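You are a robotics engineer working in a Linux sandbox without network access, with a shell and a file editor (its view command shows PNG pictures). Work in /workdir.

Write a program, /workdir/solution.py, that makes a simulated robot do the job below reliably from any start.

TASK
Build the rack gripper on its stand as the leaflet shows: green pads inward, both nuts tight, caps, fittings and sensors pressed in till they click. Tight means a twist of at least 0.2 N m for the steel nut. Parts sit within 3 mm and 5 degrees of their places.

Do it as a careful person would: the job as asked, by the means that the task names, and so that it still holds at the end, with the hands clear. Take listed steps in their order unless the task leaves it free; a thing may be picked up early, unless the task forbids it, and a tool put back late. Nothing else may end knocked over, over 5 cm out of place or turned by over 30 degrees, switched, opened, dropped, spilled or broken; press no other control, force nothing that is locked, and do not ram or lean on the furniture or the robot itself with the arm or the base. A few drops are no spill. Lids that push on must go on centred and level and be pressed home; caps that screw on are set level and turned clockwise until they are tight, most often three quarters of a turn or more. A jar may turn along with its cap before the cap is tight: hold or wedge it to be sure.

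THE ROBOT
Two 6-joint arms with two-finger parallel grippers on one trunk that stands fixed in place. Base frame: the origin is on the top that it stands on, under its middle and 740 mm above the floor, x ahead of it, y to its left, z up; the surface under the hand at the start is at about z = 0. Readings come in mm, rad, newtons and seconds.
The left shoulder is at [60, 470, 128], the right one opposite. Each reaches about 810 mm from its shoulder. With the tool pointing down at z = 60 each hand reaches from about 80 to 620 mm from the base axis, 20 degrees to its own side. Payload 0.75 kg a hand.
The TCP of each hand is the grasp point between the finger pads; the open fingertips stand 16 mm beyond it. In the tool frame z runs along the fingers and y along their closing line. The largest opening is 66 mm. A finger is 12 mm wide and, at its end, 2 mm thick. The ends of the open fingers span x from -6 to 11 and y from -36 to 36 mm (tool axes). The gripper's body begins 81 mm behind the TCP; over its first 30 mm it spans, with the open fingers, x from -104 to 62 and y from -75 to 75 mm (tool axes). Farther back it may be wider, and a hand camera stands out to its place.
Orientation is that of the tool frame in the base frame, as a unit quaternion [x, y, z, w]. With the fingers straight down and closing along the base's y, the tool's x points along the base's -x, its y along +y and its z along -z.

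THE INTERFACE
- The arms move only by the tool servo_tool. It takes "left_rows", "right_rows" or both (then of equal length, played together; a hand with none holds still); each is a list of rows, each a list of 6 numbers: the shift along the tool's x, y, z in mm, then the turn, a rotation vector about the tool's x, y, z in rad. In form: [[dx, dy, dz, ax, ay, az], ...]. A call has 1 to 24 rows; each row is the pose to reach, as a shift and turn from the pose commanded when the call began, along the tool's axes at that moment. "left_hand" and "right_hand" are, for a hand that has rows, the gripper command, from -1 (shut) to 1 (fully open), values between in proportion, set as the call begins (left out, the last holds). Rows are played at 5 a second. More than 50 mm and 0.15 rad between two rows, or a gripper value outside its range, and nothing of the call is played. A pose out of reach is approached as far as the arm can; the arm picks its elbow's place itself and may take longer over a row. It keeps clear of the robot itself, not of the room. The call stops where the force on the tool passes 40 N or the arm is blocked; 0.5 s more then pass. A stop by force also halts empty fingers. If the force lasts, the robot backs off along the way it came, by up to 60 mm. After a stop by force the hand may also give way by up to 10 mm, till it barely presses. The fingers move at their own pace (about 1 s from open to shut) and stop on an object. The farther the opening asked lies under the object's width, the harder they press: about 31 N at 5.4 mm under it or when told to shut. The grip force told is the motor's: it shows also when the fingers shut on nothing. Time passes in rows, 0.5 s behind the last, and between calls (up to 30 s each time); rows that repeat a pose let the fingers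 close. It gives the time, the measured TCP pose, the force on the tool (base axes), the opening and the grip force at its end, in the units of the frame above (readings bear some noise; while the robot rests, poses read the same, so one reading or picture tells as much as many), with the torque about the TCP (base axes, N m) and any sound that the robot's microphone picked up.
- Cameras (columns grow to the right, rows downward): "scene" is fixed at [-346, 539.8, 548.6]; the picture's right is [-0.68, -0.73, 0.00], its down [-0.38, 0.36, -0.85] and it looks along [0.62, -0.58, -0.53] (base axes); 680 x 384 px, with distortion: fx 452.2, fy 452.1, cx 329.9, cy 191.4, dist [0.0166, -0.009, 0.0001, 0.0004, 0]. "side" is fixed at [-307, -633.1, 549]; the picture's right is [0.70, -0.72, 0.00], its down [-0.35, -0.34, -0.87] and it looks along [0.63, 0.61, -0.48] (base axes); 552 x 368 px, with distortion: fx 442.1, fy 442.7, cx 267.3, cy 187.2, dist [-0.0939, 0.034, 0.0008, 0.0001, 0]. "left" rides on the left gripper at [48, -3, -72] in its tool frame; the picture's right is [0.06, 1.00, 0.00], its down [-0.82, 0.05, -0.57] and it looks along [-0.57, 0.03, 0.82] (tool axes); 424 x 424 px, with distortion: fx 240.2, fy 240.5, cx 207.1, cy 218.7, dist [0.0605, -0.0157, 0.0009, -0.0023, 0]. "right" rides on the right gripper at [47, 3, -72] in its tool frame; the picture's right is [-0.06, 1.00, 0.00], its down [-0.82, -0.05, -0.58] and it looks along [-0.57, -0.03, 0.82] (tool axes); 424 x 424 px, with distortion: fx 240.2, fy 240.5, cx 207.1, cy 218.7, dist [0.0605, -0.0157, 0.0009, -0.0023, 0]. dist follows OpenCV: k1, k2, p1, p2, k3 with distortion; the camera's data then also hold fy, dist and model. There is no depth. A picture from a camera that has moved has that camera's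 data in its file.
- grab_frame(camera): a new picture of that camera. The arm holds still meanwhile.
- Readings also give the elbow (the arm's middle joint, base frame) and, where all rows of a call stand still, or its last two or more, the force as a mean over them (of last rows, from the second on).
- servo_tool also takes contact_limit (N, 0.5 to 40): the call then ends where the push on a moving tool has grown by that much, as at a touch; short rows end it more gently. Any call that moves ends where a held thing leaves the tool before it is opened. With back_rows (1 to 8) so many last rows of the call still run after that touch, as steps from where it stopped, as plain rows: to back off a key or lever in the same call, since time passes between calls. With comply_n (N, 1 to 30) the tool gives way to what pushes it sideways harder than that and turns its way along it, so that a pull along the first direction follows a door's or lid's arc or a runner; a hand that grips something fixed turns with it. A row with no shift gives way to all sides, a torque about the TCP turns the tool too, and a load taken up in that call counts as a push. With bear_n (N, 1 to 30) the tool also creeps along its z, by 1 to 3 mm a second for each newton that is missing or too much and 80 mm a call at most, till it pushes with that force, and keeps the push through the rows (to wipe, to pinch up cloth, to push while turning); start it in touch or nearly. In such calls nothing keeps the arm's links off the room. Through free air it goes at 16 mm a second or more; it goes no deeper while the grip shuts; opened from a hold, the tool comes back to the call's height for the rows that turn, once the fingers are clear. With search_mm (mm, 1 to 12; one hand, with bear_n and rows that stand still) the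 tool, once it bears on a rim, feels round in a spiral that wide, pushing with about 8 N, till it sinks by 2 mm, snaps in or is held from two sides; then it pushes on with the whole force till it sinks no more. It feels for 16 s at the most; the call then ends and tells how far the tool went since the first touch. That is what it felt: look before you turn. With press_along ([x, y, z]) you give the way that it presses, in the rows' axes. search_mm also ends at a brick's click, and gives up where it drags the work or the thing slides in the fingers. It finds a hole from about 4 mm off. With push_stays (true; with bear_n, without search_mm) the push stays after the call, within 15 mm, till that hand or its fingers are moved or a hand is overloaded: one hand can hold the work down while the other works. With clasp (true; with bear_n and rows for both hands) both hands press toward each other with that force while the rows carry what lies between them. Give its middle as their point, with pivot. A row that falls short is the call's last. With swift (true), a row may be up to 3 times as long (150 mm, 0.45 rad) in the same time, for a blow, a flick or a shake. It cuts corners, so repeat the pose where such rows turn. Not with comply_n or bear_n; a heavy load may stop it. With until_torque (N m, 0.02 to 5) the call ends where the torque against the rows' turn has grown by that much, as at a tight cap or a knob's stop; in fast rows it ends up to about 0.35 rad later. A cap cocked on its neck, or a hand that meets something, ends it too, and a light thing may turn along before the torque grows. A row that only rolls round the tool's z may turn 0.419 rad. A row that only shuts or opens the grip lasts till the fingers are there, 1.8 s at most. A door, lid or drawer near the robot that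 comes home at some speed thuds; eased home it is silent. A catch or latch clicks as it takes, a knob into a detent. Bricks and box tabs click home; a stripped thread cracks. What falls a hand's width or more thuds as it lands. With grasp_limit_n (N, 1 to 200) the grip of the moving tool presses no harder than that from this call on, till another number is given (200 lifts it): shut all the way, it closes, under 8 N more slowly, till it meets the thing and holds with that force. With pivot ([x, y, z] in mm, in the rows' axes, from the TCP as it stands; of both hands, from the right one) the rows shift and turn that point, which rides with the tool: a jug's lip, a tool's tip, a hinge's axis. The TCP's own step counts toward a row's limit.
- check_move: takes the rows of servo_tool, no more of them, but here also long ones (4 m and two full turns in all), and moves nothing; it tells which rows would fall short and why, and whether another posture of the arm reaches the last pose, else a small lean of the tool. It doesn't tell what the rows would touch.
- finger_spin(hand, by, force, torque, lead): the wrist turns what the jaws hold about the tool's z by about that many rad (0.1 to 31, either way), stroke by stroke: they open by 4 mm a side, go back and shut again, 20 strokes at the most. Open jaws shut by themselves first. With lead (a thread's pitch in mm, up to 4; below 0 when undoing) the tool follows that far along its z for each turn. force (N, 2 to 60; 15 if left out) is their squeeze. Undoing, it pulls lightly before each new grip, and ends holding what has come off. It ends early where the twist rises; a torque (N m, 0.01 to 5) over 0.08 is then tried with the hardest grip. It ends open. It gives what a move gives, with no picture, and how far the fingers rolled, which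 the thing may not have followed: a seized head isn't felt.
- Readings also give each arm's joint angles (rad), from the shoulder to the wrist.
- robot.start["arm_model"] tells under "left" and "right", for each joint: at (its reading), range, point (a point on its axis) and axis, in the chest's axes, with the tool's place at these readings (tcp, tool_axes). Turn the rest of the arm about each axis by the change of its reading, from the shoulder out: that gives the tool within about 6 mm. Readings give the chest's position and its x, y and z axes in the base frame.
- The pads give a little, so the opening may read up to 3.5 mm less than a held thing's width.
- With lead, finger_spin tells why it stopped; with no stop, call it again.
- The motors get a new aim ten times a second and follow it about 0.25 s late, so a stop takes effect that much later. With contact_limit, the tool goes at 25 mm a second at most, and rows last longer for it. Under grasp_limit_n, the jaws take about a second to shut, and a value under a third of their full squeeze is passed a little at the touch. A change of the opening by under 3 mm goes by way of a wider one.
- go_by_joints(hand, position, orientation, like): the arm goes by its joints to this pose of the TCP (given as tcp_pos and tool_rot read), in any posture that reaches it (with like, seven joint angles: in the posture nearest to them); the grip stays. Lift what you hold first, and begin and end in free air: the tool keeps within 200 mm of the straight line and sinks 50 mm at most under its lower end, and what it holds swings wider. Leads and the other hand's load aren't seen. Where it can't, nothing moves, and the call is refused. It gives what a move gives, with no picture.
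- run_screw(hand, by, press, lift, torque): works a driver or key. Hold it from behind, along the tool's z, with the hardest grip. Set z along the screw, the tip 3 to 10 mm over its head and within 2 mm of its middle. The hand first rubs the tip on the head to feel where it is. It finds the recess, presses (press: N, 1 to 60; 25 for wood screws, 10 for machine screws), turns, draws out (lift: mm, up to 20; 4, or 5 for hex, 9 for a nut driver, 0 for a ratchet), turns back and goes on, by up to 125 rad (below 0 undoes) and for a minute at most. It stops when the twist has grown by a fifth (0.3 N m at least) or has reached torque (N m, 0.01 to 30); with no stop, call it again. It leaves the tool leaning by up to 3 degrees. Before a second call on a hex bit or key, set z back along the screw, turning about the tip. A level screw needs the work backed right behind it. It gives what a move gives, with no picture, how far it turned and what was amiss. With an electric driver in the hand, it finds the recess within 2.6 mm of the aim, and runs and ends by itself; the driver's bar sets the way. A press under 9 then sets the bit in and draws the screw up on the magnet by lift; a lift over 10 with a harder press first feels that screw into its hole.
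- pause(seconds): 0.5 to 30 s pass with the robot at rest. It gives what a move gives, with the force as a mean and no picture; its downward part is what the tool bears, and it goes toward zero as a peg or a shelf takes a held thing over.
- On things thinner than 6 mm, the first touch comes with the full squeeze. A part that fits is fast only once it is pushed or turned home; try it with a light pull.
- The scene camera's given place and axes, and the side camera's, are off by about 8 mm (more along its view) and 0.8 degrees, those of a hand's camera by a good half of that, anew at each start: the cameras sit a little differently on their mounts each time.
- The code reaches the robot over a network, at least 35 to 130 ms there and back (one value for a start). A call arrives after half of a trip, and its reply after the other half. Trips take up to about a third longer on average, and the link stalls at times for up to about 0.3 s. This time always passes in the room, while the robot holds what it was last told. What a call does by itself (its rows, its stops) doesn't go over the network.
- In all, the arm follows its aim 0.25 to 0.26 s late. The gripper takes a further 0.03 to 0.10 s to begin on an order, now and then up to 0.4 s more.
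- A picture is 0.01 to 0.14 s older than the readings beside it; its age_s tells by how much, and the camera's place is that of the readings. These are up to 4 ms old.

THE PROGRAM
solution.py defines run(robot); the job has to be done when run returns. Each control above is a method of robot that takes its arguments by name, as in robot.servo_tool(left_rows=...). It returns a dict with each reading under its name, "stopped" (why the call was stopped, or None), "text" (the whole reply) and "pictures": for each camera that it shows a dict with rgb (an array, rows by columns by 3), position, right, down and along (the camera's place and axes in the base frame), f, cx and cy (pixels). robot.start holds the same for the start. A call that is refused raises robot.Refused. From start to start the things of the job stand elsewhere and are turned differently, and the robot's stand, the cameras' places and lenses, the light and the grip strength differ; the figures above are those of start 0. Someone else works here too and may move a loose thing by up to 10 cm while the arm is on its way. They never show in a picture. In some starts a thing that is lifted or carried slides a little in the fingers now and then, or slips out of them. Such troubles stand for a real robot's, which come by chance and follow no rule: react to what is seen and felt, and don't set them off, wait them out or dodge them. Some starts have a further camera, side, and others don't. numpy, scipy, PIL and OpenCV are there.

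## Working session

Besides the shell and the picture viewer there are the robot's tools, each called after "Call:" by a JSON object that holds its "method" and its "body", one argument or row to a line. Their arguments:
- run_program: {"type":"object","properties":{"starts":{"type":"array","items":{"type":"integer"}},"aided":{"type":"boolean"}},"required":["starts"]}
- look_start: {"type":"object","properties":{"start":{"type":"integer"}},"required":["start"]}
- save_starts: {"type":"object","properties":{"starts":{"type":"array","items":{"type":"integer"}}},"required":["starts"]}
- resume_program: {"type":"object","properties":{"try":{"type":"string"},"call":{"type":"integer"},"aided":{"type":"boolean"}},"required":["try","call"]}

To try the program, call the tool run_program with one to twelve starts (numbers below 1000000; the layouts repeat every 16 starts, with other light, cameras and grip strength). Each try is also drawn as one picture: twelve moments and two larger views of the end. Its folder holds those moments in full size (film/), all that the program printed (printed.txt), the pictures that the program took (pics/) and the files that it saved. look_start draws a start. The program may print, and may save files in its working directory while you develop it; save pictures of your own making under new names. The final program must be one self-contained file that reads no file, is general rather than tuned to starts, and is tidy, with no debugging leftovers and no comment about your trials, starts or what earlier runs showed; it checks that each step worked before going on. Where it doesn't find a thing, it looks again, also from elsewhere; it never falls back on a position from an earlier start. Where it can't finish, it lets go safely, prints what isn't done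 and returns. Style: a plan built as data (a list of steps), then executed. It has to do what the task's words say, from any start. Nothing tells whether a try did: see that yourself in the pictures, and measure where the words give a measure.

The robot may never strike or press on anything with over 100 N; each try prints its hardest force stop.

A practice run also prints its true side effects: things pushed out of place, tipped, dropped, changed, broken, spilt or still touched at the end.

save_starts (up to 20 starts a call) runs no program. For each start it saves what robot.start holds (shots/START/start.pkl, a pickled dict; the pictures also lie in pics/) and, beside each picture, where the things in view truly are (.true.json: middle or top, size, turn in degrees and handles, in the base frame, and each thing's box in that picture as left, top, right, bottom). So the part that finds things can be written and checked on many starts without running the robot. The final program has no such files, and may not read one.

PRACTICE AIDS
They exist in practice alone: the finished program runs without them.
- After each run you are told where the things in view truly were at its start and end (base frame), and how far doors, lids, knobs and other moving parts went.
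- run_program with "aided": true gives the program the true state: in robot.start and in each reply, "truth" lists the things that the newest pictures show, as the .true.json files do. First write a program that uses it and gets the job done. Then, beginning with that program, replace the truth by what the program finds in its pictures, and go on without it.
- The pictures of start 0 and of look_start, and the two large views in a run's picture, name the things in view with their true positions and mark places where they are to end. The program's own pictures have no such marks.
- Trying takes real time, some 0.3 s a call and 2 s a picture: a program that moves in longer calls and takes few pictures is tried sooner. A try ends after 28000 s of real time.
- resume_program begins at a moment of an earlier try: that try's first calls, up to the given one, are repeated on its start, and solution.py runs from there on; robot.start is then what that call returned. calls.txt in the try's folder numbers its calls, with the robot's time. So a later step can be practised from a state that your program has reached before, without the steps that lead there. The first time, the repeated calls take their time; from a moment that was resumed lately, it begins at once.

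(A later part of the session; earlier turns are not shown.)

Call:
{"method": "run_program", "body": {
  "starts": [179,180,181,182]
}}

```text
start 179: the program ran to its end; ended at 1995 s after 1406 calls; force stops 0; side effects: none; picture: runs/036_start179/film.png
truly, at the start (base frame, mm): wrist plate middle [452.0, 206.0, 5.0], turned 47.0 degrees; gripper housing middle [273.0, 264.0, 9.0], turned 56.0 degrees; brass pinion middle [80.0, -139.0, 11.0], turned 50.0 degrees; gripper cover middle [422.0, 343.0, 4.0], turned -73.0 degrees; toothed jaw middle [218.0, -92.0, 21.0], turned -58.0 degrees; gripper finger middle [344.0, -486.0, 40.0], turned -3.0 degrees; toothed jaw middle [325.0, -216.0, 21.0], turned -105.0 degrees; gripper finger middle [455.0, -349.0, 40.0], turned -163.0 degrees; steel nut middle [160.0, -336.0, 8.0], turned -165.0 degrees; finger cap middle [296.0, 121.0, 8.0], turned -91.0 degrees; air fitting middle [487.0, -181.0, 14.0], turned -8.0 degrees; jaw sensor middle [508.0, 6.0, 20.0], turned 27.0 degrees; steel nut middle [384.0, -362.0, 8.0], turned 124.0 degrees; finger cap middle [254.0, 31.0, 8.0], turned -148.0 degrees; air fitting middle [230.0, -235.0, 14.0], turned 152.0 degrees; jaw sensor middle [307.0, -381.0, 20.0], turned 99.0 degrees
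truly, at the end (base frame, mm): wrist plate middle [366.0, -9.0, 39.0], turned 90.0 degrees; gripper housing middle [365.0, -10.0, 53.0], turned -90.0 degrees; brass pinion middle [366.0, -10.0, 62.0], turned 138.0 degrees; gripper cover middle [366.0, -10.0, 66.0], turned 90.0 degrees; toothed jaw middle [366.0, -34.0, 72.0], turned -90.0 degrees; gripper finger middle [366.0, 57.0, 113.0], turned 90.0 degrees; toothed jaw middle [366.0, 12.0, 72.0], turned 90.0 degrees; gripper finger middle [366.0, -79.0, 113.0], turned -89.0 degrees; steel nut middle [365.0, -38.0, 78.0], turned 92.0 degrees; finger cap middle [366.0, -71.0, 92.0], turned -74.0 degrees; air fitting middle [323.0, 60.0, 62.0], turned 12.0 degrees; jaw sensor middle [407.0, 60.0, 66.0], turned -33.0 degrees; steel nut middle [365.0, 18.0, 78.0], turned 5.0 degrees; finger cap middle [366.0, 49.0, 92.0], turned -58.0 degrees; air fitting middle [323.0, -80.0, 62.0], turned 153.0 degrees; jaw sensor middle [407.0, -80.0, 66.0], turned -94.0 degrees
mount: housing: the housing is not where it was
The gripper is built.

start 180: the program ran to its end; ended at 2656 s after 1952 calls; force stops 0; side effects: none; picture: runs/036_start180/film.png
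truly, at the start (base frame, mm): wrist plate middle [431.0, 164.0, 5.0], turned -92.0 degrees; gripper housing middle [108.0, 278.0, 9.0], turned 70.0 degrees; brass pinion middle [421.0, -182.0, 11.0], turned 99.0 degrees; gripper cover middle [311.0, 203.0, 4.0], turned -146.0 degrees; toothed jaw middle [170.0, -214.0, 21.0], turned 27.0 degrees; gripper finger middle [425.0, -19.0, 40.0], turned 93.0 degrees; toothed jaw middle [296.0, -249.0, 21.0], turned -94.0 degrees; gripper finger middle [449.0, -353.0, 40.0], turned 1.0 degrees; steel nut middle [273.0, -437.0, 8.0], turned 45.0 degrees; air fitting middle [553.0, -346.0, 14.0], turned -30.0 degrees; jaw sensor middle [411.0, -129.0, 20.0], turned -173.0 degrees; steel nut middle [137.0, -348.0, 8.0], turned 137.0 degrees; finger cap middle [413.0, -288.0, 8.0], turned -3.0 degrees; air fitting middle [395.0, 199.0, 14.0], turned -30.0 degrees; jaw sensor middle [481.0, -297.0, 20.0], turned -114.0 degrees; gripper stand middle [315.0, -10.0, 40.0], turned -90.0 degrees
truly, at the end (base frame, mm): wrist plate middle [315.0, -10.0, 39.0], turned -90.0 degrees; gripper housing middle [315.0, -10.0, 53.0], turned -90.0 degrees; brass pinion middle [316.0, -10.0, 62.0], turned -169.0 degrees; gripper cover middle [315.0, -9.0, 66.0], turned 89.0 degrees; toothed jaw middle [316.0, 13.0, 72.0], turned 90.0 degrees; gripper finger middle [316.0, 58.0, 113.0], turned 92.0 degrees; toothed jaw middle [315.0, -34.0, 72.0], turned -90.0 degrees; gripper finger middle [316.0, -79.0, 113.0], turned -89.0 degrees; steel nut middle [315.0, 18.0, 78.0], turned 107.0 degrees; finger cap middle [316.0, -71.0, 92.0], turned 174.0 degrees; air fitting middle [273.0, 60.0, 62.0], turned 0.0 degrees; jaw sensor middle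 [411.0, -129.0, 20.0], turned -173.0 degrees; steel nut middle [315.0, -38.0, 78.0], turned -25.0 degrees; finger cap middle [316.0, 49.0, 92.0], turned -60.0 degrees; air fitting middle [348.0, 129.0, 9.0], turned -106.0 degrees; jaw sensor middle [481.0, -297.0, 20.0], turned -114.0 degrees
mount: wrist plate: the fitting is not where it was
plug in: right fitting: no fitting was found
plug in: right fitting: no fitting was found
plug in: right fitting: no fitting was found
Not done: plug in: right fitting, press home: right fitting, plug in: left sensor, press home: left sensor, plug in: right sensor, press home: right sensor

start 181: the program ran to its end; ended at 4778 s after 3310 calls; force stops 0; side effects: none; picture: runs/036_start181/film.png
truly, at the start (base frame, mm): wrist plate middle [438.0, 96.0, 5.0], turned -94.0 degrees; gripper housing middle [259.0, 330.0, 9.0], turned -78.0 degrees; brass pinion middle [165.0, -51.0, 11.0], turned -13.0 degrees; gripper cover middle [420.0, 228.0, 4.0], turned -134.0 degrees; toothed jaw middle [110.0, -76.0, 21.0], turned 90.0 degrees; gripper finger middle [542.0, -176.0, 40.0], turned -73.0 degrees; toothed jaw middle [488.0, -334.0, 21.0], turned 147.0 degrees; gripper finger middle [377.0, -386.0, 40.0], turned 94.0 degrees; steel nut middle [146.0, -288.0, 8.0], turned 109.0 degrees; finger cap middle [234.0, -111.0, 8.0], turned 95.0 degrees; air fitting middle [290.0, -120.0, 14.0], turned -34.0 degrees; jaw sensor middle [411.0, -240.0, 20.0], turned -11.0 degrees; steel nut middle [620.0, -187.0, 8.0], turned -159.0 degrees; finger cap middle [256.0, -316.0, 8.0], turned -123.0 degrees; air fitting middle [181.0, 43.0, 14.0], turned -50.0 degrees; jaw sensor middle [306.0, -255.0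, 20.0], turned -12.0 degrees
truly, at the end (base frame, mm): wrist plate middle [315.0, 41.0, 39.0], turned 90.0 degrees; gripper housing middle [314.0, 42.0, 53.0], turned -90.0 degrees; brass pinion middle [314.0, 42.0, 62.0], turned -113.0 degrees; gripper cover middle [314.0, 42.0, 66.0], turned -90.0 degrees; toothed jaw middle [314.0, 69.0, 72.0], turned 90.0 degrees; gripper finger middle [206.0, -41.0, 21.0], turned 1.0 degrees; toothed jaw middle [315.0, 17.0, 72.0], turned -90.0 degrees; gripper finger middle [315.0, 123.0, 116.0], turned 90.0 degrees; steel nut middle [315.0, 69.0, 78.0], turned -3.0 degrees; finger cap middle [234.0, -111.0, 8.0], turned 95.0 degrees; air fitting middle [290.0, -120.0, 14.0], turned -34.0 degrees; jaw sensor middle [411.0, -240.0, 20.0], turned -11.0 degrees; steel nut middle [315.0, 13.0, 78.0], turned 129.0 degrees; finger cap middle [256.0, -316.0, 8.0], turned -123.0 degrees; air fitting middle [181.0, 43.0, 14.0], turned -50.0 degrees; jaw sensor middle [306.0, -255.0, 20.0], turned -12.0 degrees
mount: housing: the housing slipped out of the hand
mount: left jaw: the jaw slipped out of the hand
mount: left jaw: the jaw slipped out of the hand
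mount: left finger: the left finger is not on its seat
mount: left finger: the finger did not go in
mount: left finger: the finger did not go in
mount: left finger: the finger did not go in
mount: left finger: the finger did not go in
mount: left finger: the finger did not go in
mount: left finger: the finger did not go in
mount: left finger: the finger did not go in
mount: left finger: the finger is not where it was
mount: left finger: no finger was found
Not done: mount: left finger, mount: right finger, plug in: left cap, press home: left cap, plug in: right cap, press home: right cap, centre: left jaw, centre: right jaw, plug in: left fitting, press home: left fitting, plug in: right fitting, press home: right fitting, plug in: left sensor, press home: left sensor, plug in: right sensor, press home: right sensor

start 182: the program ran to its end; ended at 1819 s after 1295 calls; force stops 0; side effects: none; picture: runs/036_start182/film.png
truly, at the start (base frame, mm): wrist plate middle [374.0, 110.0, 5.0], turned 91.0 degrees; gripper housing middle [37.0, 307.0, 9.0], turned 98.0 degrees; brass pinion middle [166.0, 9.0, 11.0], turned 96.0 degrees; gripper cover middle [289.0, 364.0, 4.0], turned -80.0 degrees; toothed jaw middle [336.0, -311.0, 21.0], turned 90.0 degrees; gripper finger middle [234.0, -267.0, 40.0], turned 86.0 degrees; toothed jaw middle [231.0, -146.0, 21.0], turned -99.0 degrees; gripper finger middle [229.0, -387.0, 40.0], turned 89.0 degrees; steel nut middle [134.0, -344.0, 8.0], turned 87.0 degrees; finger cap middle [368.0, -53.0, 8.0], turned -115.0 degrees; air fitting middle [363.0, 22.0, 14.0], turned -160.0 degrees; jaw sensor middle [453.0, -253.0, 20.0], turned 19.0 degrees; steel nut middle [123.0, -229.0, 8.0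], turned 98.0 degrees; finger cap middle [406.0, -195.0, 8.0], turned 123.0 degrees; air fitting middle [67.0, 39.0, 14.0], turned -126.0 degrees; jaw sensor middle [568.0, -257.0, 20.0], turned 83.0 degrees
truly, at the end (base frame, mm): wrist plate middle [265.0, 38.0, 39.0], turned -90.0 degrees; gripper housing middle [264.0, 37.0, 53.0], turned -90.0 degrees; brass pinion middle [264.0, 37.0, 62.0], turned 4.0 degrees; gripper cover middle [265.0, 37.0, 66.0], turned 89.0 degrees; toothed jaw middle [264.0, 60.0, 72.0], turned 89.0 degrees; gripper finger middle [265.0, 105.0, 113.0], turned 88.0 degrees; toothed jaw middle [263.0, 14.0, 72.0], turned -91.0 degrees; gripper finger middle [263.0, -31.0, 113.0], turned -90.0 degrees; steel nut middle [264.0, 10.0, 78.0], turned 86.0 degrees; finger cap middle [265.0, 97.0, 92.0], turned -117.0 degrees; air fitting middle [223.0, 108.0, 62.0], turned -84.0 degrees; jaw sensor middle [306.0, -33.0, 66.0], turned -147.0 degrees; steel nut middle [265.0, 66.0, 78.0], turned -14.0 degrees; finger cap middle [263.0, -23.0, 92.0], turned 45.0 degrees; air fitting middle [222.0, -32.0, 62.0], turned 67.0 degrees; jaw sensor middle [307.0, 107.0, 66.0], turned 125.0 degrees
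The gripper is built.
```

```bash
cd /workdir; cmp solution.py runs/036_start179/solution.py && echo same
```

```text
same
```

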